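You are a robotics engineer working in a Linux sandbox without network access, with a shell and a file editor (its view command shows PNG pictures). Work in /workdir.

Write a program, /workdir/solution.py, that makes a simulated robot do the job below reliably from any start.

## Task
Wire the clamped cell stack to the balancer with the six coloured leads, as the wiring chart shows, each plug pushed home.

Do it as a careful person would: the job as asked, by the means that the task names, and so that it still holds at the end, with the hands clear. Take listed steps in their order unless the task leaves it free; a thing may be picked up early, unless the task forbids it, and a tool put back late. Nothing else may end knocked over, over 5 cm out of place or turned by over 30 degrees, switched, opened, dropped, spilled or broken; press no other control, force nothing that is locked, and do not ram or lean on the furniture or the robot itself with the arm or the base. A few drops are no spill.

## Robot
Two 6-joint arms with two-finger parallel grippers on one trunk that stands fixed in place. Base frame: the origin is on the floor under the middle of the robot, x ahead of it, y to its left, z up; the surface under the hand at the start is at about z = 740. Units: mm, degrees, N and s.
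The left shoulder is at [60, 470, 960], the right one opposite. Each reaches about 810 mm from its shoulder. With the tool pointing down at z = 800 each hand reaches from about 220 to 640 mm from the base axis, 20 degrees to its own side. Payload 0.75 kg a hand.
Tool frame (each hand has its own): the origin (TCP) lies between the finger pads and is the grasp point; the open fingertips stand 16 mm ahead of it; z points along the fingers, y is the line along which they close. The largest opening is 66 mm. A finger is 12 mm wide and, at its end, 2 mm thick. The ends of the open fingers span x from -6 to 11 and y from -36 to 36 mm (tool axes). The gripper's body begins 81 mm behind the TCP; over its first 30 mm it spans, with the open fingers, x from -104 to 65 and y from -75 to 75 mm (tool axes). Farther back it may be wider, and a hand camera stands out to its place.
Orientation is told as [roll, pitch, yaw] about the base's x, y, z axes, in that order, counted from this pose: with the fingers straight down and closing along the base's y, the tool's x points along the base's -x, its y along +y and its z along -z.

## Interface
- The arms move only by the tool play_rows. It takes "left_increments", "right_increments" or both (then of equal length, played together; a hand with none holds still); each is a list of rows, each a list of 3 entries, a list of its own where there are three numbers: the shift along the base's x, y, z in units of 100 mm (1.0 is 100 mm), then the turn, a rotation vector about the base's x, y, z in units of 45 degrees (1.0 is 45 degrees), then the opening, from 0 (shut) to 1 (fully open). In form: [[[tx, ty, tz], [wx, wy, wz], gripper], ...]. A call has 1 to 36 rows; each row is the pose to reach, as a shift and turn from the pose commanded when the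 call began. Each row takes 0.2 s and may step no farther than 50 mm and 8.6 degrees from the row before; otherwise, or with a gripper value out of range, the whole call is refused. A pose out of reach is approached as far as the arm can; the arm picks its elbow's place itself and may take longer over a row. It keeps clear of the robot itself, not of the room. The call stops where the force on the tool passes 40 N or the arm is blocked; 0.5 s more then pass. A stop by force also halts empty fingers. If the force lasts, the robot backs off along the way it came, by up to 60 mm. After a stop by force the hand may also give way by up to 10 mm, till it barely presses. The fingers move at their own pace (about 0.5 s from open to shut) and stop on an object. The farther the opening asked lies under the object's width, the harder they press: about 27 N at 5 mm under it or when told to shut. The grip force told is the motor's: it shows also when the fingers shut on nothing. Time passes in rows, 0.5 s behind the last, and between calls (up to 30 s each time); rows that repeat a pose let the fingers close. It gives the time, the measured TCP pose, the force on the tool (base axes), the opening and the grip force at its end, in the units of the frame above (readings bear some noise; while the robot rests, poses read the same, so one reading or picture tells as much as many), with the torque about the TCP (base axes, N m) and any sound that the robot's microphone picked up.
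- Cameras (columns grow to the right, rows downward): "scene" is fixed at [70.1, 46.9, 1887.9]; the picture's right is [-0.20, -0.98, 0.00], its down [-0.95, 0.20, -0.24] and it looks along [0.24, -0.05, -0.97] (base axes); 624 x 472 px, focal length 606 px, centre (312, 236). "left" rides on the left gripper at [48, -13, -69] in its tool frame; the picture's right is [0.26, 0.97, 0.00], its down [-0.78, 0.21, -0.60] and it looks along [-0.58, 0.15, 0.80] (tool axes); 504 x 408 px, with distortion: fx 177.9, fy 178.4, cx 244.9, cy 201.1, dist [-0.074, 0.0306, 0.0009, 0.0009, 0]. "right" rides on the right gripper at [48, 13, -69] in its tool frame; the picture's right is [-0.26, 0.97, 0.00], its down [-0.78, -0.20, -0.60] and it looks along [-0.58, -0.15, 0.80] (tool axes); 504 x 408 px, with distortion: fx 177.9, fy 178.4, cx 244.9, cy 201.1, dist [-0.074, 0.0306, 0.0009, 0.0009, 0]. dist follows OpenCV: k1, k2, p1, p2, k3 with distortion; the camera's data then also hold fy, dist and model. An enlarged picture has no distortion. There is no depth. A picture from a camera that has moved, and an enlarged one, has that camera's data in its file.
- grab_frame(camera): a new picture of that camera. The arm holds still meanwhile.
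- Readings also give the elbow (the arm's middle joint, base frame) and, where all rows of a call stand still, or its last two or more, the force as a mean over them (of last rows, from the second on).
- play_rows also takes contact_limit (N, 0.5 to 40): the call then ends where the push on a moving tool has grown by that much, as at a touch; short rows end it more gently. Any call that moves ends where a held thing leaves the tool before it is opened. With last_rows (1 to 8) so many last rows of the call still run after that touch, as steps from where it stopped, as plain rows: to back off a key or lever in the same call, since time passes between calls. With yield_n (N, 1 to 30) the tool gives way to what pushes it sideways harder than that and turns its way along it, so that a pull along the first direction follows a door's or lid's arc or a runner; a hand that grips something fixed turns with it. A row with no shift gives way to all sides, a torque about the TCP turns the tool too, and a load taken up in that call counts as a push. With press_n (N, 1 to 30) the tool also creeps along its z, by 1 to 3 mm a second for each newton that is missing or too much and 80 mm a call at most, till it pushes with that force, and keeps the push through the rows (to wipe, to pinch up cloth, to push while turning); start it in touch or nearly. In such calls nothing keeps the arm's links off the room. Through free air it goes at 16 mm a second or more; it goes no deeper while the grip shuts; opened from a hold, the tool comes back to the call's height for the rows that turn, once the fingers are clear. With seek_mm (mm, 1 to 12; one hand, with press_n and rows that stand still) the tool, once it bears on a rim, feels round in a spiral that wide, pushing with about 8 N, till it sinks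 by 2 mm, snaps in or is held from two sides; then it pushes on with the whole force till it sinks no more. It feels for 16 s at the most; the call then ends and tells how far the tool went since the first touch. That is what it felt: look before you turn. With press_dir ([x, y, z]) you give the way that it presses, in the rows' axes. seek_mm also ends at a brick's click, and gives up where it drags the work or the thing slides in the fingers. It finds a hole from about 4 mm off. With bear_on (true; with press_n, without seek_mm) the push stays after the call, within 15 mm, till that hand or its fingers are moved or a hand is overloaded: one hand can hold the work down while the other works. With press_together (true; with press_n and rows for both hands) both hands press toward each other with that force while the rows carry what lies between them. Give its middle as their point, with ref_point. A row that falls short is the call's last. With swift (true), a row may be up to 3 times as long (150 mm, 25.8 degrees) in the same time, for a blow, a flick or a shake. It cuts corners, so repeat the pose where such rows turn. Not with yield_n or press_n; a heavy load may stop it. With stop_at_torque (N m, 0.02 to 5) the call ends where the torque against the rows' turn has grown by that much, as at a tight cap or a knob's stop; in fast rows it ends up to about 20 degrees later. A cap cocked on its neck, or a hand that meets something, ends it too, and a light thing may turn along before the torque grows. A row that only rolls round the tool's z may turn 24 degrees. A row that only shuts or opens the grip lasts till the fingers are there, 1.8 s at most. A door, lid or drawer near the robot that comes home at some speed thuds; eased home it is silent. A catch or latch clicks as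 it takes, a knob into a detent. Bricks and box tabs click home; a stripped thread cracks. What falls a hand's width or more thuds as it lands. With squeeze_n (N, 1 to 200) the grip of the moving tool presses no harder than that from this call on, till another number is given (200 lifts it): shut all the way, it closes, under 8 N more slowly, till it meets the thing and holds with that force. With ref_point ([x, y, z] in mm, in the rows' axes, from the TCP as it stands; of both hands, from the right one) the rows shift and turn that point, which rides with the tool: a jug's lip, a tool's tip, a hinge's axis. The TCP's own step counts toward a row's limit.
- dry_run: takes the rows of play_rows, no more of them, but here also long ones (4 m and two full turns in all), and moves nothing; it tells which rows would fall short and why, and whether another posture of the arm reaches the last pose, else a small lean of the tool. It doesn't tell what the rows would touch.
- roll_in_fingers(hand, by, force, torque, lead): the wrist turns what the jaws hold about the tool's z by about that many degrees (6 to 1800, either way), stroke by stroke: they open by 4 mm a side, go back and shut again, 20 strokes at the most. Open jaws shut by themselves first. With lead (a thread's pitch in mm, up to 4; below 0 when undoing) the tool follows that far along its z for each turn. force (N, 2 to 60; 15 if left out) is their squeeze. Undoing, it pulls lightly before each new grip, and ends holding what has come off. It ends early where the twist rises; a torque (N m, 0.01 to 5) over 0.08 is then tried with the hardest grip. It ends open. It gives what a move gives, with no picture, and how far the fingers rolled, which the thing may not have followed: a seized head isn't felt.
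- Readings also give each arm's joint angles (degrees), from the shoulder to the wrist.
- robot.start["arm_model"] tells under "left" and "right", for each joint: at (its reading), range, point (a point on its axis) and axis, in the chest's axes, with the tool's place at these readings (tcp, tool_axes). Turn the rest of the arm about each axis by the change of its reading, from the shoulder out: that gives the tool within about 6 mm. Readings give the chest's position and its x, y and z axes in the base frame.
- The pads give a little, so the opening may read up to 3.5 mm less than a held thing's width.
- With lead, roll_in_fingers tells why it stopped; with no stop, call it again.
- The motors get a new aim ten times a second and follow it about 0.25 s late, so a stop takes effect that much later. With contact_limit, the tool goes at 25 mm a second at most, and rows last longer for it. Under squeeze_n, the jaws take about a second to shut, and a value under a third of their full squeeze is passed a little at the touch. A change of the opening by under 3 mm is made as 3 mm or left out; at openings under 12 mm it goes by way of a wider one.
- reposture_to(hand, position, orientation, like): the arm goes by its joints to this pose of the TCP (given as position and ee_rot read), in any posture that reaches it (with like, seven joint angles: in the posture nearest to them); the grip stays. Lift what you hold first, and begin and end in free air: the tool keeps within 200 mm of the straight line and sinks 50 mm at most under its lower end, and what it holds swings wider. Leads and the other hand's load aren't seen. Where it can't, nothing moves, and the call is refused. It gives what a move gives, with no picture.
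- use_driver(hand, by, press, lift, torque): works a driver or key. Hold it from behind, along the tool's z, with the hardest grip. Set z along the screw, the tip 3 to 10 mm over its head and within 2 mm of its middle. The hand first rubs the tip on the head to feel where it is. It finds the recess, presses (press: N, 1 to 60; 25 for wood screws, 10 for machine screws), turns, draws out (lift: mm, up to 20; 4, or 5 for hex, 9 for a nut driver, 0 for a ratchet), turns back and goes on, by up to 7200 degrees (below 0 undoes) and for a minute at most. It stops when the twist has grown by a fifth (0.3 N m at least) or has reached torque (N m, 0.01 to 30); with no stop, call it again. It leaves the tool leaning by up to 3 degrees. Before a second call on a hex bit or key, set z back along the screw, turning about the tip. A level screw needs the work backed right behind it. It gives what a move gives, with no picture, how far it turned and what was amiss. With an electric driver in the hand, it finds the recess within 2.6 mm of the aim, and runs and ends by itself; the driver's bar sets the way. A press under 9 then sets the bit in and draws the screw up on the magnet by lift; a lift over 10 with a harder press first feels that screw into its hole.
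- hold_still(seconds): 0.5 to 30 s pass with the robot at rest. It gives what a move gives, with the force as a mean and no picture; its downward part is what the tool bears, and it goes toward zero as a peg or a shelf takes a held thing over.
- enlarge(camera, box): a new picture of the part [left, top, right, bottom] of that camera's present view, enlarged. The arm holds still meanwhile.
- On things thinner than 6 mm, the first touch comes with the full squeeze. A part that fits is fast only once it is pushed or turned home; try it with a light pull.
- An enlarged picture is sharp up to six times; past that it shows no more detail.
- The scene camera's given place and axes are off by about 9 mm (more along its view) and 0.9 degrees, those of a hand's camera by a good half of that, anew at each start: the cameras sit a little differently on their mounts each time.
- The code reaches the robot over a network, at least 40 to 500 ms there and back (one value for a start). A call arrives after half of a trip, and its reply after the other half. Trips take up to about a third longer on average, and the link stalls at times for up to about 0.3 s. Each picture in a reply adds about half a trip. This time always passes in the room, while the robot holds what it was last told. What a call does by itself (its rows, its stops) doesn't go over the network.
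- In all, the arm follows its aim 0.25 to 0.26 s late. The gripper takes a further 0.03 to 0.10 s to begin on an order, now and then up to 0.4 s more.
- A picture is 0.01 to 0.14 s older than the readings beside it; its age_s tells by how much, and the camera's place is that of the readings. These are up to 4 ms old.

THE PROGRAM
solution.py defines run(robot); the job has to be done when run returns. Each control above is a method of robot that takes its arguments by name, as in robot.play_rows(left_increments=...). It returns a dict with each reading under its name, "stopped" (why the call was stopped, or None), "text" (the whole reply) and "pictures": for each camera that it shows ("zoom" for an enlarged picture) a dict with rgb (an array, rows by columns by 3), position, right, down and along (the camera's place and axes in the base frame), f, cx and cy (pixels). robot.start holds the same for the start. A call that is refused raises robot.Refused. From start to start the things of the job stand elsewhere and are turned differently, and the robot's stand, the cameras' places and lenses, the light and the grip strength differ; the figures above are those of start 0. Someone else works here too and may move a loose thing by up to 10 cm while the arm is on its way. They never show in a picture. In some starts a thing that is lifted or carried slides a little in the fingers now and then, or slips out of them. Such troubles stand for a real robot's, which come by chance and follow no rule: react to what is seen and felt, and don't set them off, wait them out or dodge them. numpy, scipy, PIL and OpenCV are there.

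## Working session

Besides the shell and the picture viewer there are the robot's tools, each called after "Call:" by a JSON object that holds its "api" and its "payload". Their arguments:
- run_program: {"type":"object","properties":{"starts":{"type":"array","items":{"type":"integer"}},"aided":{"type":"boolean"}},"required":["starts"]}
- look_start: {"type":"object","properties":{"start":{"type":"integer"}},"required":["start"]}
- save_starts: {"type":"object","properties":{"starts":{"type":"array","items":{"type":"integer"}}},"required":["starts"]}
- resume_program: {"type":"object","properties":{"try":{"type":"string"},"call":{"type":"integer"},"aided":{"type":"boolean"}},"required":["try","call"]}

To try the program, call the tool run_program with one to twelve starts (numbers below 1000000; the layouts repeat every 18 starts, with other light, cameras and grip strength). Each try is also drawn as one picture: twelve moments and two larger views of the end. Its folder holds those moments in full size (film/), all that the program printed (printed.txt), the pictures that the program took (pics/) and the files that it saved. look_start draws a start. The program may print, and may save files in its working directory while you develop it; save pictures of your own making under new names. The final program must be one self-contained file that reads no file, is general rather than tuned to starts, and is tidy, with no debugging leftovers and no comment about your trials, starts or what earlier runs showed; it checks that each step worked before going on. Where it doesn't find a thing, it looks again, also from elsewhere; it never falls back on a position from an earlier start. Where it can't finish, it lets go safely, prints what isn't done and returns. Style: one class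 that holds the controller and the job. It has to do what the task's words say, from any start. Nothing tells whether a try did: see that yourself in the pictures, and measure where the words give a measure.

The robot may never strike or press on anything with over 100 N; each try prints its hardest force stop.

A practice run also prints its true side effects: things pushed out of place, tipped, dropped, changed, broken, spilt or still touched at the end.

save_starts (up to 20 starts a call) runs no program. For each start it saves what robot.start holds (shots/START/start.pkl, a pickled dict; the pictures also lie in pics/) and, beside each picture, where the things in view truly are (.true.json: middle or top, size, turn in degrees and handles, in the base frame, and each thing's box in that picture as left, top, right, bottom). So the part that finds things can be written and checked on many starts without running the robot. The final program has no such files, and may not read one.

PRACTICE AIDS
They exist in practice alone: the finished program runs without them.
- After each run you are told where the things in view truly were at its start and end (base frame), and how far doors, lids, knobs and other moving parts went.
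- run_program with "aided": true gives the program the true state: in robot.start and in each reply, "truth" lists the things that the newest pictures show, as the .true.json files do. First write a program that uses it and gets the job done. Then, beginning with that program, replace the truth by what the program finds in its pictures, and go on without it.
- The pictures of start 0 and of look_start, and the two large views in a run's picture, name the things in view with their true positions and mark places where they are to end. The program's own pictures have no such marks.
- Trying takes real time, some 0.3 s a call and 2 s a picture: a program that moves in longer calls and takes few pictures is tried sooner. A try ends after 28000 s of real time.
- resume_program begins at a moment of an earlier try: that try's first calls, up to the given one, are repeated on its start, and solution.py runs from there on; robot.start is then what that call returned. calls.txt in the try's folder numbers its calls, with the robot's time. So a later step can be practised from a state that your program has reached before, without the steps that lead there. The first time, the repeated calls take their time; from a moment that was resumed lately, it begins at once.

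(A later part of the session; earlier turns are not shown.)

Call:
{"api": "run_program", "payload": {"starts": [158,159,160,161,162,163,164,165,166,167,168,169], "aided": false}}

```text
start 158: the program ran to its end; ended at 1540 s after 779 calls; force stops 0; side effects: none; picture: runs/046_start158/film.png
truly, at the start (base frame, mm): green lead middle [488.0, 316.0, 743.0]; green plug middle [344.0, 333.0, 746.0], turned -88.0 degrees; green plug middle [346.0, 289.0, 746.0], turned -88.0 degrees; white lead middle [638.0, 216.0, 743.0]; white plug middle [504.0, 208.0, 746.0], turned -94.0 degrees; white plug middle [501.0, 165.0, 746.0], turned -94.0 degrees; black lead middle [500.0, 147.0, 743.0]; black plug middle [361.0, 177.0, 746.0], turned -64.0 degrees; black plug middle [380.0, 137.0, 746.0], turned -64.0 degrees; blue lead middle [435.0, -344.0, 745.0]; blue plug middle [313.0, -264.0, 746.0], turned -111.0 degrees; blue plug middle [298.0, -305.0, 746.0], turned -111.0 degrees; red lead middle [449.0, -372.0, 743.0]; red plug middle [307.0, -346.0, 746.0], turned -92.0 degrees; red plug middle [305.0, -390.0, 746.0], turned -92.0 degrees; yellow lead middle [474.0, -484.0, 743.0]
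truly, at the end (base frame, mm): green lead middle [431.0, -153.0, 891.0]; green plug middle [407.0, -15.0, 876.0], turned -105.0 degrees; green plug middle [457.0, -260.0, 799.0], turned -59.0 degrees; white lead middle [399.0, -154.0, 877.0]; white plug middle [467.0, -15.0, 876.0], turned 170.0 degrees; white plug middle [407.0, -260.0, 799.0], turned -121.0 degrees; black lead middle [431.0, -83.0, 875.0]; black plug middle [407.0, 35.0, 876.0], turned -99.0 degrees; black plug middle [457.0, -170.0, 799.0], turned -157.0 degrees; blue lead middle [383.0, -79.0, 837.0]; blue plug middle [467.0, -65.0, 876.0], turned -71.0 degrees; blue plug middle [407.0, -170.0, 799.0], turned 40.0 degrees; red lead middle [357.0, -106.0, 837.0]; red plug middle [407.0, -65.0, 876.0], turned -78.0 degrees; red plug middle [407.0, -215.0, 799.0], turned 60.0 degrees; yellow lead middle [404.0, -95.0, 885.0]
All six leads are wired as the chart shows and were seen to sit home.

start 159: the program ran to its end; ended at 1413 s after 768 calls; force stops 0; side effects: none; picture: runs/046_start159/film.png
truly, at the start (base frame, mm): green lead middle [560.0, 185.0, 743.0]; green plug middle [421.0, 225.0, 746.0], turned -115.0 degrees; white lead middle [457.0, 213.0, 747.0]; white plug middle [315.0, 204.0, 746.0], turned -78.0 degrees; white plug middle [324.0, 161.0, 746.0], turned -78.0 degrees; black lead middle [369.0, -141.0, 767.0]; black plug middle [315.0, -25.0, 746.0], turned -100.0 degrees; black plug middle [307.0, -69.0, 746.0], turned -100.0 degrees; blue lead middle [449.0, -378.0, 743.0]; blue plug middle [303.0, -357.0, 746.0], turned -83.0 degrees; blue plug middle [309.0, -401.0, 746.0], turned -83.0 degrees; red lead middle [467.0, -481.0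, 743.0]; red plug middle [327.0, -446.0, 746.0], turned -95.0 degrees; red plug middle [323.0, -490.0, 746.0], turned -95.0 degrees; yellow lead middle [489.0, -623.0, 743.0]; yellow plug middle [360.0, -557.0, 746.0], turned -108.0 degrees
truly, at the end (base frame, mm): green lead middle [451.0, -190.0, 895.0]; green plug middle [457.0, -310.0, 799.0], turned -28.0 degrees; green plug middle [407.0, -65.0, 876.0], turned 73.0 degrees; white lead middle [478.0, -185.0, 862.0]; white plug middle [407.0, -310.0, 799.0], turned -30.0 degrees; white plug middle [467.0, -65.0, 876.0], turned 180.0 degrees; black lead middle [367.0, -140.0, 840.0]; black plug middle [407.0, -15.0, 876.0], turned -108.0 degrees; black plug middle [457.0, -220.0, 799.0], turned 128.0 degrees; blue lead middle [383.0, -121.0, 844.0]; blue plug middle [467.0, -115.0, 876.0], turned -62.0 degrees; blue plug middle [407.0, -220.0, 799.0], turned 60.0 degrees; red lead middle [344.0, -196.0, 834.0]; red plug middle [407.0, -115.0, 876.0], turned -75.0 degrees; red plug middle [407.0, -265.0, 799.0], turned 75.0 degrees; yellow lead middle [495.0, -145.0, 889.0]
All six leads are wired as the chart shows and were seen to sit home.

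start 160: the program ran to its end; ended at 1489 s after 771 calls; force stops 0; side effects: none; picture: runs/046_start160/film.png
truly, at the start (base frame, mm): green lead middle [578.0, 213.0, 744.0]; green plug middle [447.0, 275.0, 746.0], turned -106.0 degrees; green plug middle [437.0, 237.0, 747.0], turned -106.0 degrees; white lead middle [495.0, 205.0, 746.0]; white plug middle [351.0, 198.0, 746.0], turned -80.0 degrees; white plug middle [356.0, 172.0, 746.0], turned -82.0 degrees; black lead middle [476.0, 157.0, 743.0]; black plug middle [342.0, 100.0, 746.0], turned -61.0 degrees; black plug middle [366.0, 63.0, 746.0], turned -60.0 degrees; blue lead middle [481.0, -430.0, 743.0]; blue plug middle [367.0, -363.0, 746.0], turned -96.0 degrees; blue plug middle [330.0, -398.0, 746.0], turned -114.0 degrees; red lead middle [515.0, -434.0, 745.0]; red plug middle [381.0, -470.0, 747.0], turned -64.0 degrees; red plug middle [379.0, -490.0, 746.0], turned -73.0 degrees; yellow lead middle [518.0, -653.0, 743.0]
truly, at the end (base frame, mm): green lead middle [426.0, -188.0, 891.0]; green plug middle [457.0, -310.0, 799.0], turned -46.0 degrees; green plug middle [407.0, -65.0, 876.0], turned 70.0 degrees; white lead middle [469.0, -186.0, 858.0]; white plug middle [407.0, -310.0, 799.0], turned -32.0 degrees; white plug middle [467.0, -65.0, 876.0], turned 168.0 degrees; black lead middle [426.0, -166.0, 862.0]; black plug middle [407.0, -15.0, 876.0], turned 165.0 degrees; black plug middle [457.0, -220.0, 799.0], turned -64.0 degrees; blue lead middle [382.0, -108.0, 841.0]; blue plug middle [467.0, -115.0, 876.0], turned -60.0 degrees; blue plug middle [407.0, -220.0, 799.0], turned 59.0 degrees; red lead middle [447.0, -169.0, 838.0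]; red plug middle [407.0, -265.0, 799.0], turned 74.0 degrees; red plug middle [407.0, -115.0, 876.0], turned -58.0 degrees; yellow lead middle [402.0, -124.0, 861.0]
All six leads are wired as the chart shows and were seen to sit home.

start 161: the program ran to its end; ended at 1532 s after 786 calls; force stops 0; side effects: none; picture: runs/046_start161/film.png
truly, at the start (base frame, mm): green lead middle [598.0, 319.0, 743.0]; green plug middle [458.0, 351.0, 746.0], turned -94.0 degrees; green plug middle [454.0, 307.0, 746.0], turned -94.0 degrees; white lead middle [497.0, 229.0, 744.0]; white plug middle [348.0, 256.0, 746.0], turned -93.0 degrees; white plug middle [361.0, 220.0, 746.0], turned -91.0 degrees; black lead middle [490.0, 153.0, 744.0]; black plug middle [352.0, 135.0, 746.0], turned -74.0 degrees; black plug middle [354.0, 90.0, 746.0], turned -73.0 degrees; blue lead middle [387.0, -312.0, 745.0]; blue plug middle [297.0, -207.0, 746.0], turned -89.0 degrees; blue plug middle [298.0, -251.0, 746.0], turned -89.0 degrees; red lead middle [473.0, -376.0, 744.0]; red plug middle [331.0, -348.0, 746.0], turned -93.0 degrees; red plug middle [330.0, -392.0, 746.0], turned -92.0 degrees; yellow lead middle [447.0, -453.0, 743.0]
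truly, at the end (base frame, mm): green lead middle [374.0, -158.0, 858.0]; green plug middle [407.0, -15.0, 876.0], turned 85.0 degrees; green plug middle [457.0, -260.0, 799.0], turned -46.0 degrees; white lead middle [361.0, -132.0, 897.0]; white plug middle [407.0, -260.0, 799.0], turned 164.0 degrees; white plug middle [467.0, -15.0, 876.0], turned -14.0 degrees; black lead middle [413.0, -97.0, 885.0]; black plug middle [407.0, 35.0, 876.0], turned -88.0 degrees; black plug middle [457.0, -170.0, 799.0], turned -60.0 degrees; blue lead middle [382.0, -121.0, 828.0]; blue plug middle [467.0, -65.0, 876.0], turned -45.0 degrees; blue plug middle [407.0, -170.0, 799.0], turned -137.0 degrees; red lead middle [443.0, -120.0, 834.0]; red plug middle [407.0, -215.0, 799.0], turned 61.0 degrees; red plug middle [407.0, -65.0, 876.0], turned -88.0 degrees; yellow lead middle [505.0, -96.0, 928.0]
All six leads are wired as the chart shows and were seen to sit home.

start 162: the program ran to its end; ended at 1225 s after 701 calls; force stops 0; side effects: none; picture: runs/046_start162/film.png
truly, at the start (base frame, mm): green lead middle [522.0, 424.0, 743.0]; green plug middle [378.0, 419.0, 746.0], turned -80.0 degrees; green plug middle [386.0, 376.0, 746.0], turned -80.0 degrees; white lead middle [504.0, 276.0, 745.0]; white plug middle [356.0, 283.0, 747.0], turned -84.0 degrees; white plug middle [369.0, 237.0, 746.0], turned -89.0 degrees; black lead middle [418.0, 254.0, 743.0]; black plug middle [278.0, 219.0, 746.0], turned -68.0 degrees; black plug middle [294.0, 179.0, 746.0], turned -71.0 degrees; blue lead middle [388.0, -277.0, 752.0]; blue plug middle [283.0, -229.0, 746.0], turned -79.0 degrees; blue plug middle [291.0, -273.0, 746.0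], turned -80.0 degrees; red lead middle [560.0, -422.0, 743.0]; red plug middle [430.0, -359.0, 746.0], turned -107.0 degrees; red plug middle [417.0, -401.0, 746.0], turned -107.0 degrees; yellow lead middle [427.0, -349.0, 745.0]
truly, at the end (base frame, mm): green lead middle [401.0, -83.0, 875.0]; green plug middle [407.0, -210.0, 799.0], turned -31.0 degrees; green plug middle [357.0, 35.0, 876.0], turned -75.0 degrees; white lead middle [406.0, -107.0, 840.0]; white plug middle [417.0, 35.0, 876.0], turned 164.0 degrees; white plug middle [357.0, -210.0, 799.0], turned -1.0 degrees; black lead middle [313.0, -33.0, 848.0]; black plug middle [357.0, 85.0, 876.0], turned 119.0 degrees; black plug middle [407.0, -120.0, 799.0], turned -54.0 degrees; blue lead middle [316.0, -26.0, 837.0]; blue plug middle [357.0, -120.0, 799.0], turned -127.0 degrees; blue plug middle [417.0, -15.0, 876.0], turned -102.0 degrees; red lead middle [292.0, -55.0, 837.0]; red plug middle [357.0, -165.0, 799.0], turned 75.0 degrees; red plug middle [357.0, -15.0, 876.0], turned 0.0 degrees; yellow lead middle [455.0, -29.0, 890.0]
All six leads are wired as the chart shows and were seen to sit home.

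start 163: the program ran to its end; ended at 1752 s after 846 calls; force stops 0; side effects: none; picture: runs/046_start163/film.png
truly, at the start (base frame, mm): green lead middle [618.0, 432.0, 743.0]; green plug middle [479.0, 390.0, 746.0], turned -64.0 degrees; green plug middle [498.0, 351.0, 746.0], turned -64.0 degrees; white lead middle [492.0, 258.0, 743.0]; white plug middle [349.0, 278.0, 746.0], turned -89.0 degrees; white plug middle [349.0, 234.0, 746.0], turned -89.0 degrees; black lead middle [499.0, 154.0, 743.0]; black plug middle [384.0, 147.0, 746.0], turned -107.0 degrees; black plug middle [370.0, 105.0, 746.0], turned -107.0 degrees; blue lead middle [641.0, -268.0, 743.0]; blue plug middle [494.0, -253.0, 746.0], turned -79.0 degrees; blue plug middle [503.0, -296.0, 746.0], turned -79.0 degrees; red lead middle [493.0, -325.0, 745.0]; red plug middle [374.0, -241.0, 746.0], turned -94.0 degrees; red plug middle [371.0, -284.0, 746.0], turned -94.0 degrees; yellow lead middle [493.0, -305.0, 743.0]
truly, at the end (base frame, mm): green lead middle [481.0, -85.0, 879.0]; green plug middle [457.0, 35.0, 876.0], turned -97.0 degrees; green plug middle [507.0, -210.0, 799.0], turned -81.0 degrees; white lead middle [459.0, -91.0, 850.0]; white plug middle [517.0, 35.0, 876.0], turned 164.0 degrees; white plug middle [457.0, -210.0, 799.0], turned -72.0 degrees; black lead middle [419.0, 0.0, 840.0]; black plug middle [457.0, 85.0, 876.0], turned -16.0 degrees; black plug middle [507.0, -120.0, 799.0], turned -86.0 degrees; blue lead middle [431.0, -66.0, 832.0]; blue plug middle [517.0, -15.0, 876.0], turned 108.0 degrees; blue plug middle [457.0, -120.0, 799.0], turned -175.0 degrees; red lead middle [434.0, -69.0, 831.0]; red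 plug middle [457.0, -15.0, 876.0], turned -22.0 degrees; red plug middle [457.0, -165.0, 799.0], turned 29.0 degrees; yellow lead middle [458.0, -33.0, 855.0]
All six leads are wired as the chart shows and were seen to sit home.

start 164: the program ran to its end; ended at 1441 s after 785 calls; force stops 0; side effects: none; picture: runs/046_start164/film.png
truly, at the start (base frame, mm): green lead middle [612.0, 274.0, 744.0]; green plug middle [474.0, 315.0, 747.0], turned -98.0 degrees; green plug middle [467.0, 271.0, 747.0], turned -98.0 degrees; white lead middle [463.0, 261.0, 743.0]; white plug middle [323.0, 223.0, 746.0], turned -66.0 degrees; white plug middle [341.0, 183.0, 746.0], turned -66.0 degrees; black lead middle [552.0, 93.0, 743.0]; black plug middle [423.0, 158.0, 746.0], turned -108.0 degrees; black plug middle [410.0, 116.0, 746.0], turned -108.0 degrees; blue lead middle [621.0, -353.0, 743.0]; blue plug middle [470.0, -335.0, 746.0], turned -87.0 degrees; blue plug middle [485.0, -384.0, 746.0], turned -91.0 degrees; red lead middle [478.0, -387.0, 743.0]; red plug middle [333.0, -393.0, 746.0], turned -79.0 degrees; red plug middle [342.0, -436.0, 746.0], turned -79.0 degrees; yellow lead middle [602.0, -473.0, 743.0]
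truly, at the end (base frame, mm): green lead middle [440.0, -154.0, 878.0]; green plug middle [407.0, -15.0, 876.0], turned 171.0 degrees; green plug middle [457.0, -260.0, 799.0], turned -155.0 degrees; white lead middle [472.0, -145.0, 863.0]; white plug middle [407.0, -260.0, 799.0], turned -18.0 degrees; white plug middle [467.0, -15.0, 876.0], turned 170.0 degrees; black lead middle [371.0, -82.0, 845.0]; black plug middle [407.0, 35.0, 876.0], turned 96.0 degrees; black plug middle [457.0, -170.0, 799.0], turned -68.0 degrees; blue lead middle [381.0, -136.0, 837.0]; blue plug middle [407.0, -170.0, 799.0], turned -136.0 degrees; blue plug middle [467.0, -65.0, 876.0], turned -47.0 degrees; red lead middle [450.0, -120.0, 838.0]; red plug middle [407.0, -215.0, 799.0], turned 45.0 degrees; red plug middle [407.0, -65.0, 876.0], turned -84.0 degrees; yellow lead middle [395.0, -92.0, 867.0]
All six leads are wired as the chart shows and were seen to sit home.

start 165: the program ran to its end; ended at 1321 s after 728 calls; force stops 0; side effects: none; picture: runs/046_start165/film.png
truly, at the start (base frame, mm): green lead middle [455.0, 419.0, 743.0]; green plug middle [312.0, 440.0, 746.0], turned -90.0 degrees; green plug middle [312.0, 396.0, 746.0], turned -90.0 degrees; white lead middle [550.0, 364.0, 743.0]; white plug middle [416.0, 311.0, 746.0], turned -60.0 degrees; white plug middle [437.0, 273.0, 746.0], turned -60.0 degrees; black lead middle [453.0, 209.0, 743.0]; black plug middle [324.0, 204.0, 746.0], turned -97.0 degrees; black plug middle [318.0, 161.0, 746.0], turned -97.0 degrees; blue lead middle [522.0, -249.0, 743.0]; blue plug middle [379.0, -225.0, 746.0], turned -91.0 degrees; blue plug middle [378.0, -269.0,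 746.0], turned -91.0 degrees; red lead middle [508.0, -346.0, 743.0]; red plug middle [368.0, -310.0, 746.0], turned -96.0 degrees; red plug middle [364.0, -354.0, 746.0], turned -96.0 degrees; yellow lead middle [449.0, -452.0, 743.0]
truly, at the end (base frame, mm): green lead middle [466.0, -25.0, 889.0]; green plug middle [457.0, -160.0, 799.0], turned -78.0 degrees; green plug middle [407.0, 85.0, 876.0], turned -77.0 degrees; white lead middle [400.0, -41.0, 873.0]; white plug middle [467.0, 85.0, 876.0], turned 151.0 degrees; white plug middle [407.0, -160.0, 799.0], turned -140.0 degrees; black lead middle [353.0, 40.0, 872.0]; black plug middle [407.0, 135.0, 876.0], turned -41.0 degrees; black plug middle [457.0, -70.0, 799.0], turned -60.0 degrees; blue lead middle [384.0, 35.0, 843.0]; blue plug middle [467.0, 35.0, 876.0], turned -76.0 degrees; blue plug middle [407.0, -70.0, 799.0], turned 30.0 degrees; red lead middle [387.0, -16.0, 834.0]; red plug middle [407.0, 35.0, 876.0], turned 7.0 degrees; red plug middle [407.0, -115.0, 799.0], turned 38.0 degrees; yellow lead middle [509.0, 16.0, 853.0]
All six leads are wired as the chart shows and were seen to sit home.

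start 166: the program ran to its end; ended at 1361 s after 803 calls; force stops 0; side effects: none; picture: runs/046_start166/film.png
truly, at the start (base frame, mm): green lead middle [624.0, 443.0, 743.0]; green plug middle [483.0, 408.0, 746.0], turned -67.0 degrees; green plug middle [500.0, 367.0, 746.0], turned -67.0 degrees; white lead middle [534.0, 311.0, 743.0]; white plug middle [395.0, 352.0, 746.0], turned -98.0 degrees; white plug middle [389.0, 309.0, 746.0], turned -98.0 degrees; black lead middle [473.0, 213.0, 743.0]; black plug middle [354.0, 168.0, 746.0], turned -81.0 degrees; black plug middle [361.0, 124.0, 746.0], turned -81.0 degrees; blue lead middle [629.0, -244.0, 743.0]; blue plug middle [484.0, -240.0, 746.0], turned -83.0 degrees; blue plug middle [490.0, -284.0, 746.0], turned -83.0 degrees; red lead middle [520.0, -344.0, 743.0]; red plug middle [385.0, -290.0, 746.0], turned -102.0 degrees; red plug middle [376.0, -332.0, 746.0], turned -102.0 degrees; yellow lead middle [640.0, -344.0, 744.0]
truly, at the end (base frame, mm): green lead middle [466.0, -37.0, 880.0]; green plug middle [457.0, 85.0, 876.0], turned -86.0 degrees; green plug middle [507.0, -160.0, 799.0], turned -79.0 degrees; white lead middle [531.0, -42.0, 853.0]; white plug middle [457.0, -160.0, 799.0], turned -79.0 degrees; white plug middle [517.0, 85.0, 876.0], turned 165.0 degrees; black lead middle [409.0, 39.0, 853.0]; black plug middle [457.0, 135.0, 876.0], turned -15.0 degrees; black plug middle [507.0, -70.0, 799.0], turned -86.0 degrees; blue lead middle [442.0, -25.0, 828.0]; blue plug middle [517.0, 35.0, 876.0], turned 84.0 degrees; blue plug middle [457.0, -70.0, 799.0], turned -173.0 degrees; red lead middle [509.0, -32.0, 829.0]; red plug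 middle [457.0, -115.0, 799.0], turned 28.0 degrees; red plug middle [457.0, 35.0, 876.0], turned -100.0 degrees; yellow lead middle [453.0, 30.0, 855.0]
All six leads are wired as the chart shows and were seen to sit home.

start 167: the program ran to its end; ended at 1710 s after 962 calls; force stops 0; side effects: none; picture: runs/046_start167/film.png
truly, at the start (base frame, mm): green lead middle [563.0, 314.0, 743.0]; green plug middle [415.0, 337.0, 746.0], turned -93.0 degrees; green plug middle [427.0, 293.0, 746.0], turned -91.0 degrees; white lead middle [438.0, 279.0, 743.0]; white plug middle [294.0, 271.0, 746.0], turned -75.0 degrees; white plug middle [305.0, 229.0, 746.0], turned -75.0 degrees; black lead middle [555.0, 221.0, 743.0]; black plug middle [417.0, 215.0, 746.0], turned -74.0 degrees; black plug middle [415.0, 169.0, 746.0], turned -72.0 degrees; blue lead middle [519.0, -265.0, 744.0]; blue plug middle [372.0, -267.0, 746.0], turned -58.0 degrees; blue plug middle [395.0, -305.0, 746.0], turned -59.0 degrees; red lead middle [416.0, -310.0, 743.0]; red plug middle [272.0, -323.0, 746.0], turned -76.0 degrees; red plug middle [282.0, -366.0, 746.0], turned -76.0 degrees; yellow lead middle [550.0, -450.0, 743.0]
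truly, at the end (base frame, mm): green lead middle [396.0, -99.0, 862.0]; green plug middle [357.0, 35.0, 876.0], turned -76.0 degrees; green plug middle [407.0, -210.0, 799.0], turned -29.0 degrees; white lead middle [443.0, -81.0, 858.0]; white plug middle [357.0, -210.0, 799.0], turned -102.0 degrees; white plug middle [417.0, 35.0, 876.0], turned 150.0 degrees; black lead middle [382.0, -51.0, 869.0]; black plug middle [357.0, 85.0, 876.0], turned -166.0 degrees; black plug middle [407.0, -120.0, 799.0], turned 150.0 degrees; blue lead middle [445.0, -80.0, 844.0]; blue plug middle [417.0, -15.0, 876.0], turned 171.0 degrees; blue plug middle [357.0, -120.0, 799.0], turned -42.0 degrees; red lead middle [314.0, -59.0, 833.0]; red plug middle [357.0, -15.0, 876.0], turned 0.0 degrees; red plug middle [357.0, -165.0, 799.0], turned 76.0 degrees; yellow lead middle [450.0, -45.0, 896.0]
All six leads are wired as the chart shows and were seen to sit home.

start 168: the program ran to its end; ended at 1981 s after 1076 calls; force stops 0; side effects: none; picture: runs/046_start168/film.png
truly, at the start (base frame, mm): green lead middle [497.0, 331.0, 743.0]; green plug middle [352.0, 336.0, 746.0], turned -83.0 degrees; green plug middle [357.0, 293.0, 746.0], turned -83.0 degrees; white lead middle [612.0, 215.0, 743.0]; white plug middle [469.0, 234.0, 746.0], turned -89.0 degrees; white plug middle [470.0, 190.0, 746.0], turned -89.0 degrees; black lead middle [494.0, 100.0, 743.0]; black plug middle [360.0, 122.0, 746.0], turned -106.0 degrees; black plug middle [348.0, 80.0, 746.0], turned -106.0 degrees; blue lead middle [487.0, -322.0, 744.0]; blue plug middle [366.0, -265.0, 746.0], turned -62.0 degrees; blue plug middle [386.0, -305.0, 746.0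], turned -64.0 degrees; red lead middle [514.0, -357.0, 743.0]; red plug middle [369.0, -360.0, 746.0], turned -80.0 degrees; red plug middle [377.0, -404.0, 746.0], turned -80.0 degrees; yellow lead middle [555.0, -478.0, 743.0]
truly, at the end (base frame, mm): green lead middle [528.0, -116.0, 871.0]; green plug middle [507.0, -260.0, 799.0], turned -81.0 degrees; green plug middle [457.0, -15.0, 876.0], turned -117.0 degrees; white lead middle [418.0, -124.0, 863.0]; white plug middle [517.0, -15.0, 876.0], turned 12.0 degrees; white plug middle [457.0, -260.0, 799.0], turned -51.0 degrees; black lead middle [417.0, -64.0, 845.0]; black plug middle [457.0, 35.0, 876.0], turned -4.0 degrees; black plug middle [507.0, -170.0, 799.0], turned -82.0 degrees; blue lead middle [430.0, -98.0, 854.0]; blue plug middle [517.0, -65.0, 876.0], turned 42.0 degrees; blue plug middle [457.0, -170.0, 799.0], turned 107.0 degrees; red lead middle [387.0, -131.0, 844.0]; red plug middle [457.0, -65.0, 876.0], turned -84.0 degrees; red plug middle [457.0, -215.0, 799.0], turned 23.0 degrees; yellow lead middle [438.0, -82.0, 865.0]
All six leads are wired as the chart shows and were seen to sit home.

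start 169: the program ran to its end; ended at 1595 s after 764 calls; force stops 0; side effects: none; picture: runs/046_start169/film.png
truly, at the start (base frame, mm): green lead middle [536.0, 266.0, 743.0]; green plug middle [397.0, 303.0, 746.0], turned -97.0 degrees; green plug middle [390.0, 259.0, 746.0], turned -93.0 degrees; white lead middle [550.0, 211.0, 744.0]; white plug middle [401.0, 199.0, 746.0], turned -83.0 degrees; white plug middle [421.0, 157.0, 746.0], turned -74.0 degrees; black lead middle [516.0, 78.0, 743.0]; black plug middle [376.0, 112.0, 746.0], turned -95.0 degrees; black plug middle [372.0, 69.0, 746.0], turned -95.0 degrees; blue lead middle [501.0, -371.0, 743.0]; blue plug middle [356.0, -376.0, 746.0], turned -79.0 degrees; blue plug middle [364.0, -419.0, 746.0], turned -79.0 degrees; red lead middle [396.0, -481.0, 743.0]; red plug middle [261.0, -439.0, 746.0], turned -105.0 degrees; red plug middle [249.0, -481.0, 746.0], turned -105.0 degrees; yellow lead middle [574.0, -565.0, 743.0]
truly, at the end (base frame, mm): green lead middle [395.0, -201.0, 878.0]; green plug middle [357.0, -65.0, 876.0], turned -112.0 degrees; green plug middle [407.0, -310.0, 799.0], turned -30.0 degrees; white lead middle [350.0, -188.0, 854.0]; white plug middle [417.0, -65.0, 876.0], turned 167.0 degrees; white plug middle [357.0, -310.0, 799.0], turned -31.0 degrees; black lead middle [319.0, -119.0, 837.0]; black plug middle [357.0, -15.0, 876.0], turned -27.0 degrees; black plug middle [407.0, -220.0, 799.0], turned -43.0 degrees; blue lead middle [327.0, -161.0, 833.0]; blue plug middle [417.0, -115.0, 876.0], turned -59.0 degrees; blue plug middle [357.0, -220.0, 799.0], turned 77.0 degrees; red lead middle [315.0, -173.0, 838.0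]; red plug middle [357.0, -115.0, 876.0], turned 57.0 degrees; red plug middle [357.0, -265.0, 799.0], turned 74.0 degrees; yellow lead middle [353.0, -159.0, 880.0]
All six leads are wired as the chart shows and were seen to sit home.
```

```bash
cd /workdir; ls runs/046_start158 runs/046_start158/film; ls runs/046_start158/pics | tail -20; ls runs/046_start158/pics | wc -l; tail -n 15 runs/046_start158/calls.txt | cut -c1-200; for s in $(seq 158 169); do echo -n "$s: "; grep -c -i -E "thud|left the tool|leaves|slip" runs/046_start$s/calls.txt; done
```

```text
runs/046_start158:
calls.txt
film
film.png
pics
printed.txt
solution.py

runs/046_start158/film:
00_0s.png
01_50s.png
02_91s.png
03_163s.png
04_252s.png
05_354s.png
06_549s.png
07_720s.png
08_892s.png
09_1100s.png
10_1288s.png
11_1540s.png
821_zoom.json
821_zoom.png
823_zoom.json
823_zoom.png
825_zoom.json
825_zoom.png
827_zoom.json
827_zoom.png
830_zoom.json
830_zoom.png
833_zoom.json
833_zoom.png
835_zoom.json
835_zoom.png
837_zoom.json
837_zoom.png
839_zoom.json
839_zoom.png
841_zoom.json
841_zoom.png
310
765 1502.9 s enlarge
766 1507.7 s play_rows
767 1508.1 s enlarge
768 1513.3 s play_rows
769 1515.8 s play_rows
770 1516.1 s enlarge
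771 1519.5 s play_rows
772 1519.8 s enlarge
773 1523.4 s play_rows
774 1523.8 s enlarge
775 1529.0 s play_rows
776 1529.3 s enlarge
777 1535.1 s play_rows
778 1535.4 s enlarge
779 1539.4 s play_rows
158: 0
159: 0
160: 0
161: 0
162: 0
163: 0
164: 0
165: 0
166: 0
167: 0
168: 0
169: 0
```

View /workdir/runs/046_start158/film.png

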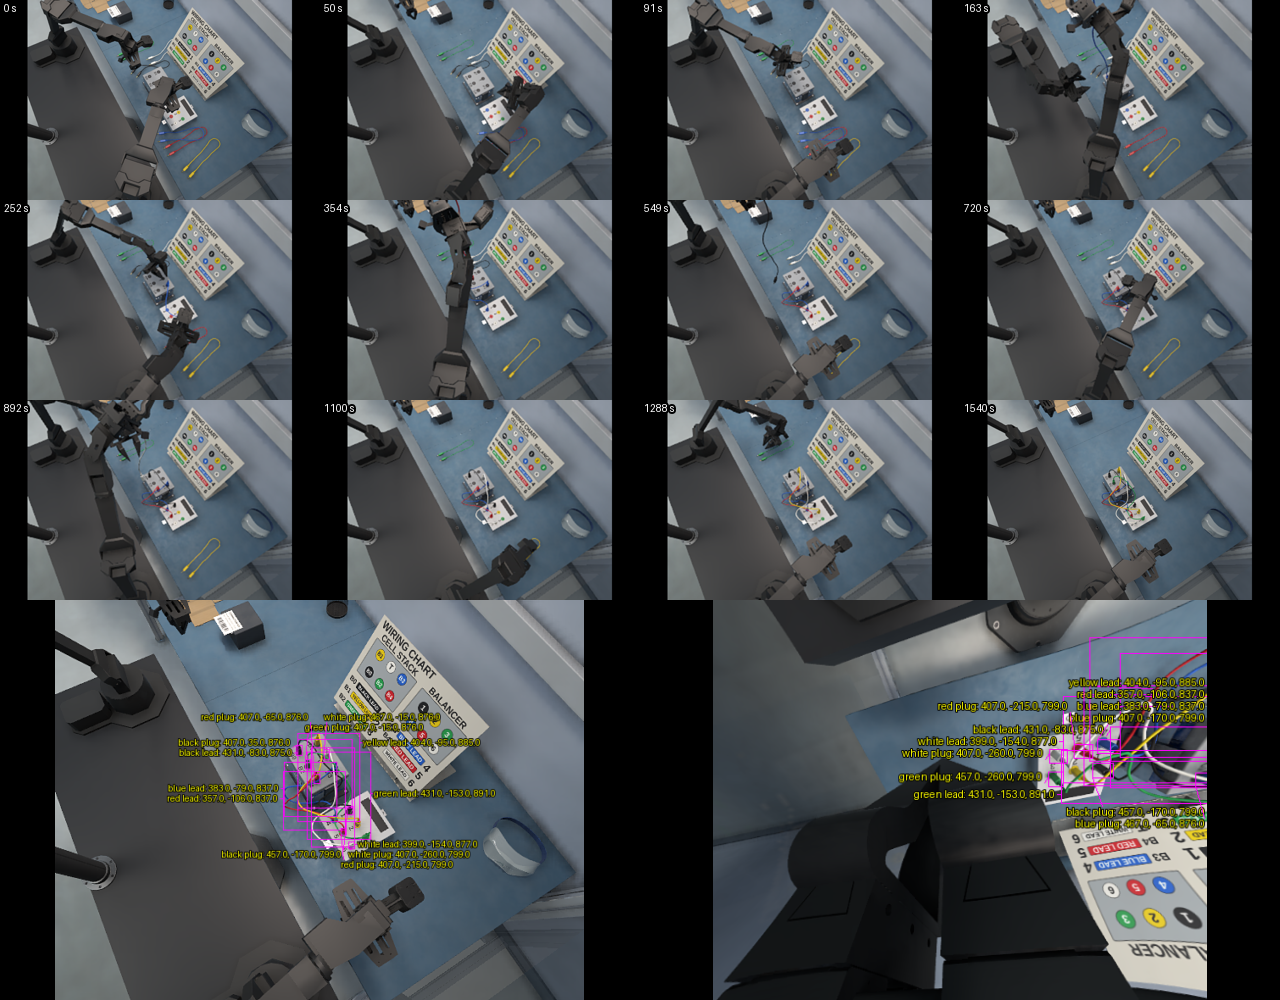

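```bash
cd /workdir; sed -n 1566,1655p solution.py; cat runs/046_start158/pics/841_zoom.json; python3 - <<'E'
import glob,cv2,numpy as np
fs=sorted(glob.glob('runs/046_start158/pics/*_zoom.png'),key=lambda f:int(f.split('/')[-1].split('_')[0]))[-16:]
ims=[]
for f in fs:
    im=cv2.imread(f); print(f,im.shape)
    im=cv2.resize(im,(360,300)); cv2.putText(im,f.split('/')[-1][:4],(5,20),0,0.6,(0,255,255),2); ims.append(im)
cv2.imwrite('tmp/m158.png',np.vstack([np.hstack(ims[i:i+4]) for i in range(0,16,4)]))
E
```

```text
        return False

    # ---- checking and mending ----

    def seat_gap(self, view, socket, plug):
        """How far a view shows a plug above its seat, or None where it does not show it."""
        mouth = self.find_mouth(view, socket)
        if mouth is None:
            return None
        fits = [fit_plug(view, plug.colour, rigid(plug.pose[:3, :3], mouth + (PLUG_FACE + gap) * Z), (1, 1, 6, 0.2, 0.2, 3))
                for gap in (0, 5, 10)]
        fit = max(fits, key=lambda fit: fit.body * fit.match)
        gap = fit.pose[2, 3] - PLUG_FACE - mouth[2]
        return gap if fit.body > 0.38 and fit.match > 0.6 and -2.5 < gap < 14 else None

    def inspect(self, hand):
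        """Looks at this hand's panel from several sides; gives the gap under each plug, or None if it was not seen.

        A plug that was heard to snap in, and not to come out since, has that as one sight in its favour.
        """
        sockets = [socket_of(colour, hand) for colour in WIRING]
        gaps = {socket: [0] * plug.trusted for socket, plug in self.plugged.items() if socket in sockets}
        target = self.panel['stack' if hand == 'left' else 'balancer'][:3, 3] + PLUG_FACE * Z
        self.park(OTHER[hand])
        for azimuth in (115, 150, 200, 70, 240):
            view = self.look_from_above(hand, target, 310, 4.5, heading(azimuth * SIDE[hand]))
            for socket, seen in gaps.items():
                gap = view and self.seat_gap(view, socket, self.plugged[socket])
                if gap is not None:
                    seen.append(gap)
        return {socket: sorted(seen)[(len(seen) - 1) // 2] if seen else None for socket, seen in gaps.items()}

    def regrip(self, hand, socket, gap=0, spare=0):
        """Takes hold again of a plug in its socket, or feels that the socket is empty; tells whether the hand has it."""
        plug, missed, empty = self.plugged[socket], [], 0
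        faces = bearing(plug.pose[:3, 0]) + np.add.outer((0, 90, 180, 270), (0, -15, 15)).ravel()
        if not self.holds(OTHER[hand]):
            self.park(OTHER[hand])
        for opening in (22, 28, 22):
            del self.plugged[socket]
            home = self.insertion(hand, socket, inverse(AIR_GRIP), missed[1:], faces)[1]
            self.plugged[socket] = plug
            if home is None:
                break
            pose = rigid(home[:3, :3], plug.pose[:3, 3] + gap * Z)
            self.opening[hand], self.felt_nothing = opening, False
            if self.go(hand, pose @ AIR_GRIP @ shift(-HOVER * Z)) and self.grasp(hand, plug.colour, pose, AIR_GRIP, spare):
                plug.pose[:3, :3] = home[:3, :3]
                return True
            missed.append(home)
            empty += self.felt_nothing
            self.back_out(hand)
        if empty > 1:
            del self.plugged[socket]
        return False

    def unplug(self, hand, socket):
        """Takes a plug out of its socket again, so that it can be put in anew; tells whether the socket is empty."""
        if self.regrip(hand, socket):
            if self.draw_out(hand, socket):
                del self.plugged[socket]
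                self.step(hand, HOVER * Z, speed=TETHERED_SPEED)
            else:
                self.release(hand)
        return socket not in self.plugged

    def mend(self, hand):
        """Inspects this hand's panel; tells whether all was well.

        A plug that stands out, or is unseen and in doubt, gets another push. If it still stands out, it is put in anew.
        """
        well = True
        for socket, gap in self.inspect(hand).items():
            self.check_time()
            plug = self.plugged.get(socket)
            if plug and not plug.pushed and (gap is None or gap > HOME_GAP):
                if self.regrip(hand, socket, gap or 0, 5):
                    self.snapped, plug.pushed = False, True
                    self.press_home(hand, self.socket(socket), (15, 18))
                    self.release(hand)
                well = False
            elif plug and gap is not None and gap > HOME_GAP:
                self.failed[socket].append(plug.pose)
                self.unplug(hand, socket)
                self.wire(plug.colour)
                well = False
        self.park(hand)
        return well

    # ---- the job ----
{"position": [322.9, -34.5, 1015.0], "right": [0.6021, 0.7116, -0.3623], "down": [0.5018, 0.0157, 0.8648], "along": [0.621, -0.7024, -0.3475], "f": 757.9, "cx": 231.1, "cy": 608.4, "age_s": 0.104}runs/046_start158/pics/760_zoom.png (408, 504, 3)
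runs/046_start158/pics/766_zoom.png (408, 504, 3)
runs/046_start158/pics/781_zoom.png (408, 504, 3)
runs/046_start158/pics/792_zoom.png (408, 504, 3)
runs/046_start158/pics/799_zoom.png (408, 504, 3)
runs/046_start158/pics/813_zoom.png (408, 504, 3)
runs/046_start158/pics/821_zoom.png (408, 504, 3)
runs/046_start158/pics/823_zoom.png (408, 504, 3)
runs/046_start158/pics/825_zoom.png (408, 504, 3)
runs/046_start158/pics/827_zoom.png (408, 504, 3)
runs/046_start158/pics/830_zoom.png (408, 504, 3)
runs/046_start158/pics/833_zoom.png (408, 504, 3)
runs/046_start158/pics/835_zoom.png (408, 504, 3)
runs/046_start158/pics/837_zoom.png (408, 504, 3)
runs/046_start158/pics/839_zoom.png (408, 504, 3)
runs/046_start158/pics/841_zoom.png (408, 504, 3)
```

View /workdir/tmp/m158.png

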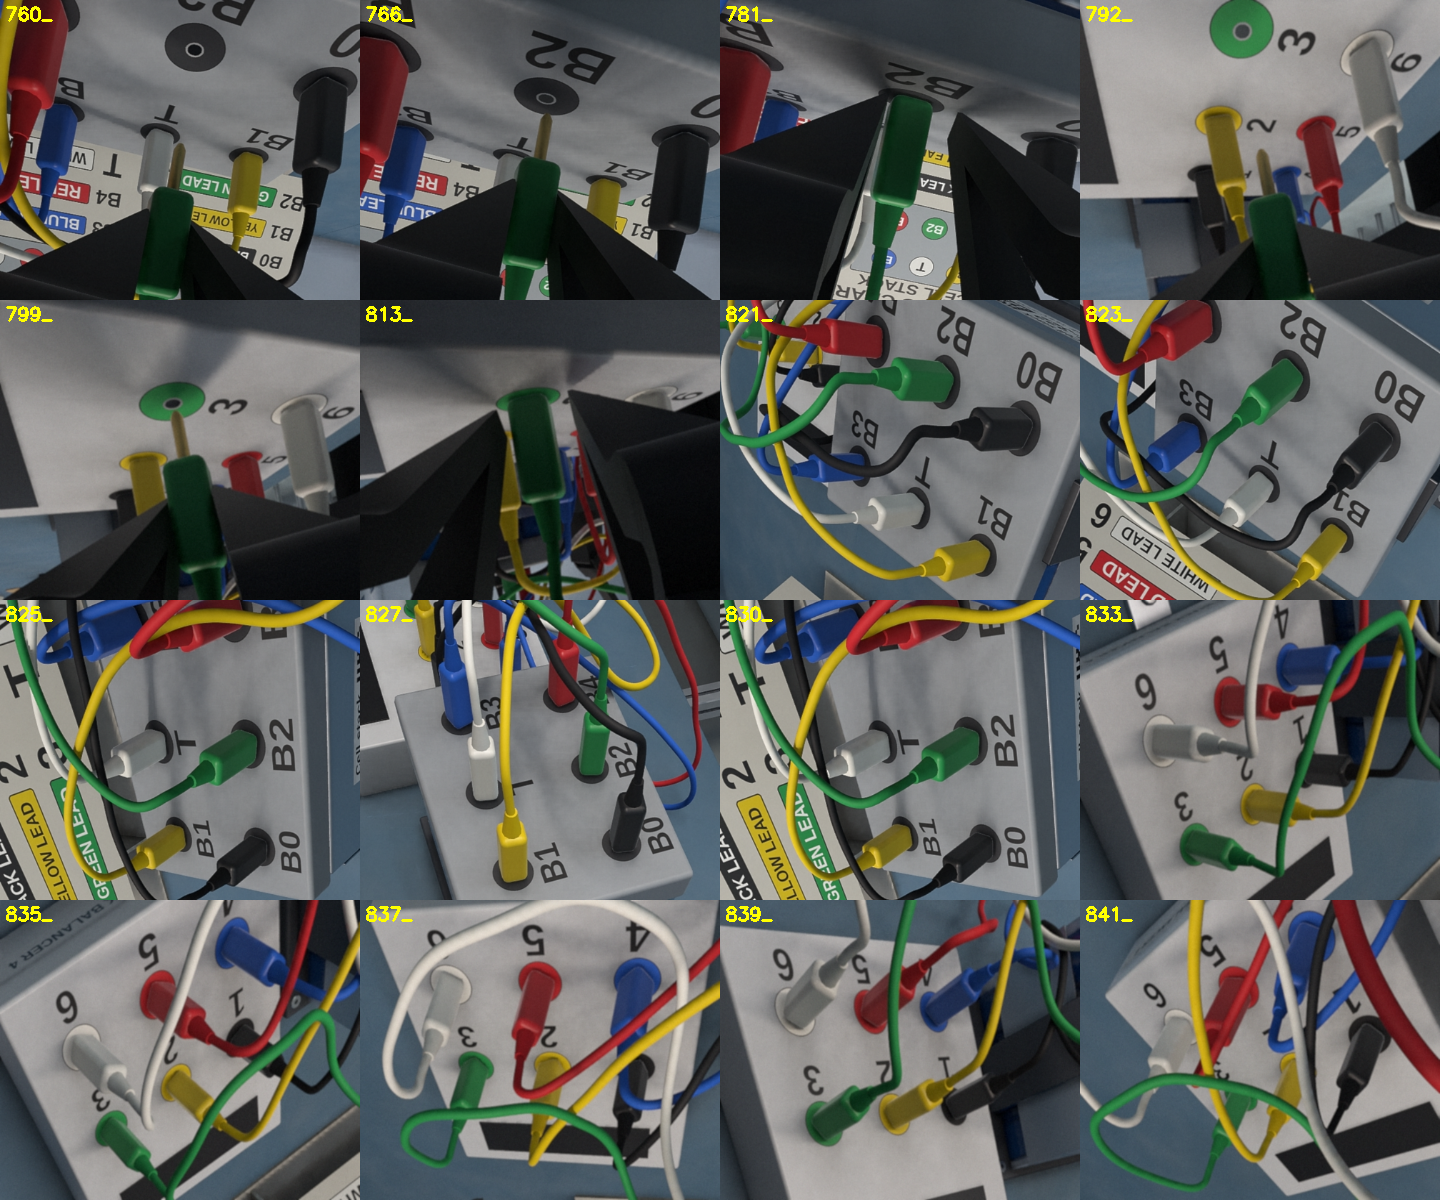

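```bash
cd /workdir; python3 - <<'E'
import glob,cv2,numpy as np
for name,starts in (('a',range(159,163)),('b',range(163,167)),('c',range(167,170))):
    rows=[]
    for s in starts:
        fs=sorted(glob.glob(f'runs/046_start{s}/pics/*_zoom.png'),key=lambda f:int(f.split('/')[-1].split('_')[0]))
        print(s,len(fs),[f.split('/')[-1][:4] for f in fs[-11:]])
        row=[]
        for i in (-10,-7,-5,-2):
            im=cv2.resize(cv2.imread(fs[i]),(454,367)); cv2.putText(im,f'{s} '+fs[i].split('/')[-1][:4],(5,20),0,0.6,(0,255,255),2); row.append(im)
        rows.append(np.hstack(row))
    cv2.imwrite(f'tmp/mend_{name}.png',np.vstack(rows))
E
```

```text
159 146 ['800_', '809_', '811_', '813_', '815_', '817_', '821_', '823_', '825_', '827_', '829_']
160 147 ['803_', '813_', '815_', '817_', '819_', '821_', '824_', '826_', '828_', '830_', '832_']
161 159 ['819_', '828_', '830_', '832_', '834_', '836_', '839_', '841_', '843_', '845_', '847_']
162 137 ['729_', '738_', '740_', '743_', '745_', '747_', '750_', '752_', '754_', '756_', '758_']
163 169 ['882_', '892_', '894_', '896_', '898_', '900_', '903_', '905_', '907_', '909_', '911_']
164 154 ['820_', '828_', '830_', '832_', '835_', '837_', '840_', '842_', '844_', '846_', '848_']
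165 142 ['760_', '769_', '771_', '773_', '775_', '777_', '780_', '782_', '784_', '786_', '788_']
166 155 ['833_', '843_', '845_', '847_', '849_', '851_', '854_', '856_', '858_', '860_', '862_']
167 180 ['998_', '1008', '1010', '1012', '1014', '1016', '1019', '1021', '1023', '1025', '1027']
168 229 ['1116', '1124', '1126', '1128', '1130', '1132', '1135', '1137', '1139', '1141', '1144']
169 148 ['797_', '806_', '808_', '810_', '812_', '814_', '817_', '819_', '822_', '824_', '826_']
```

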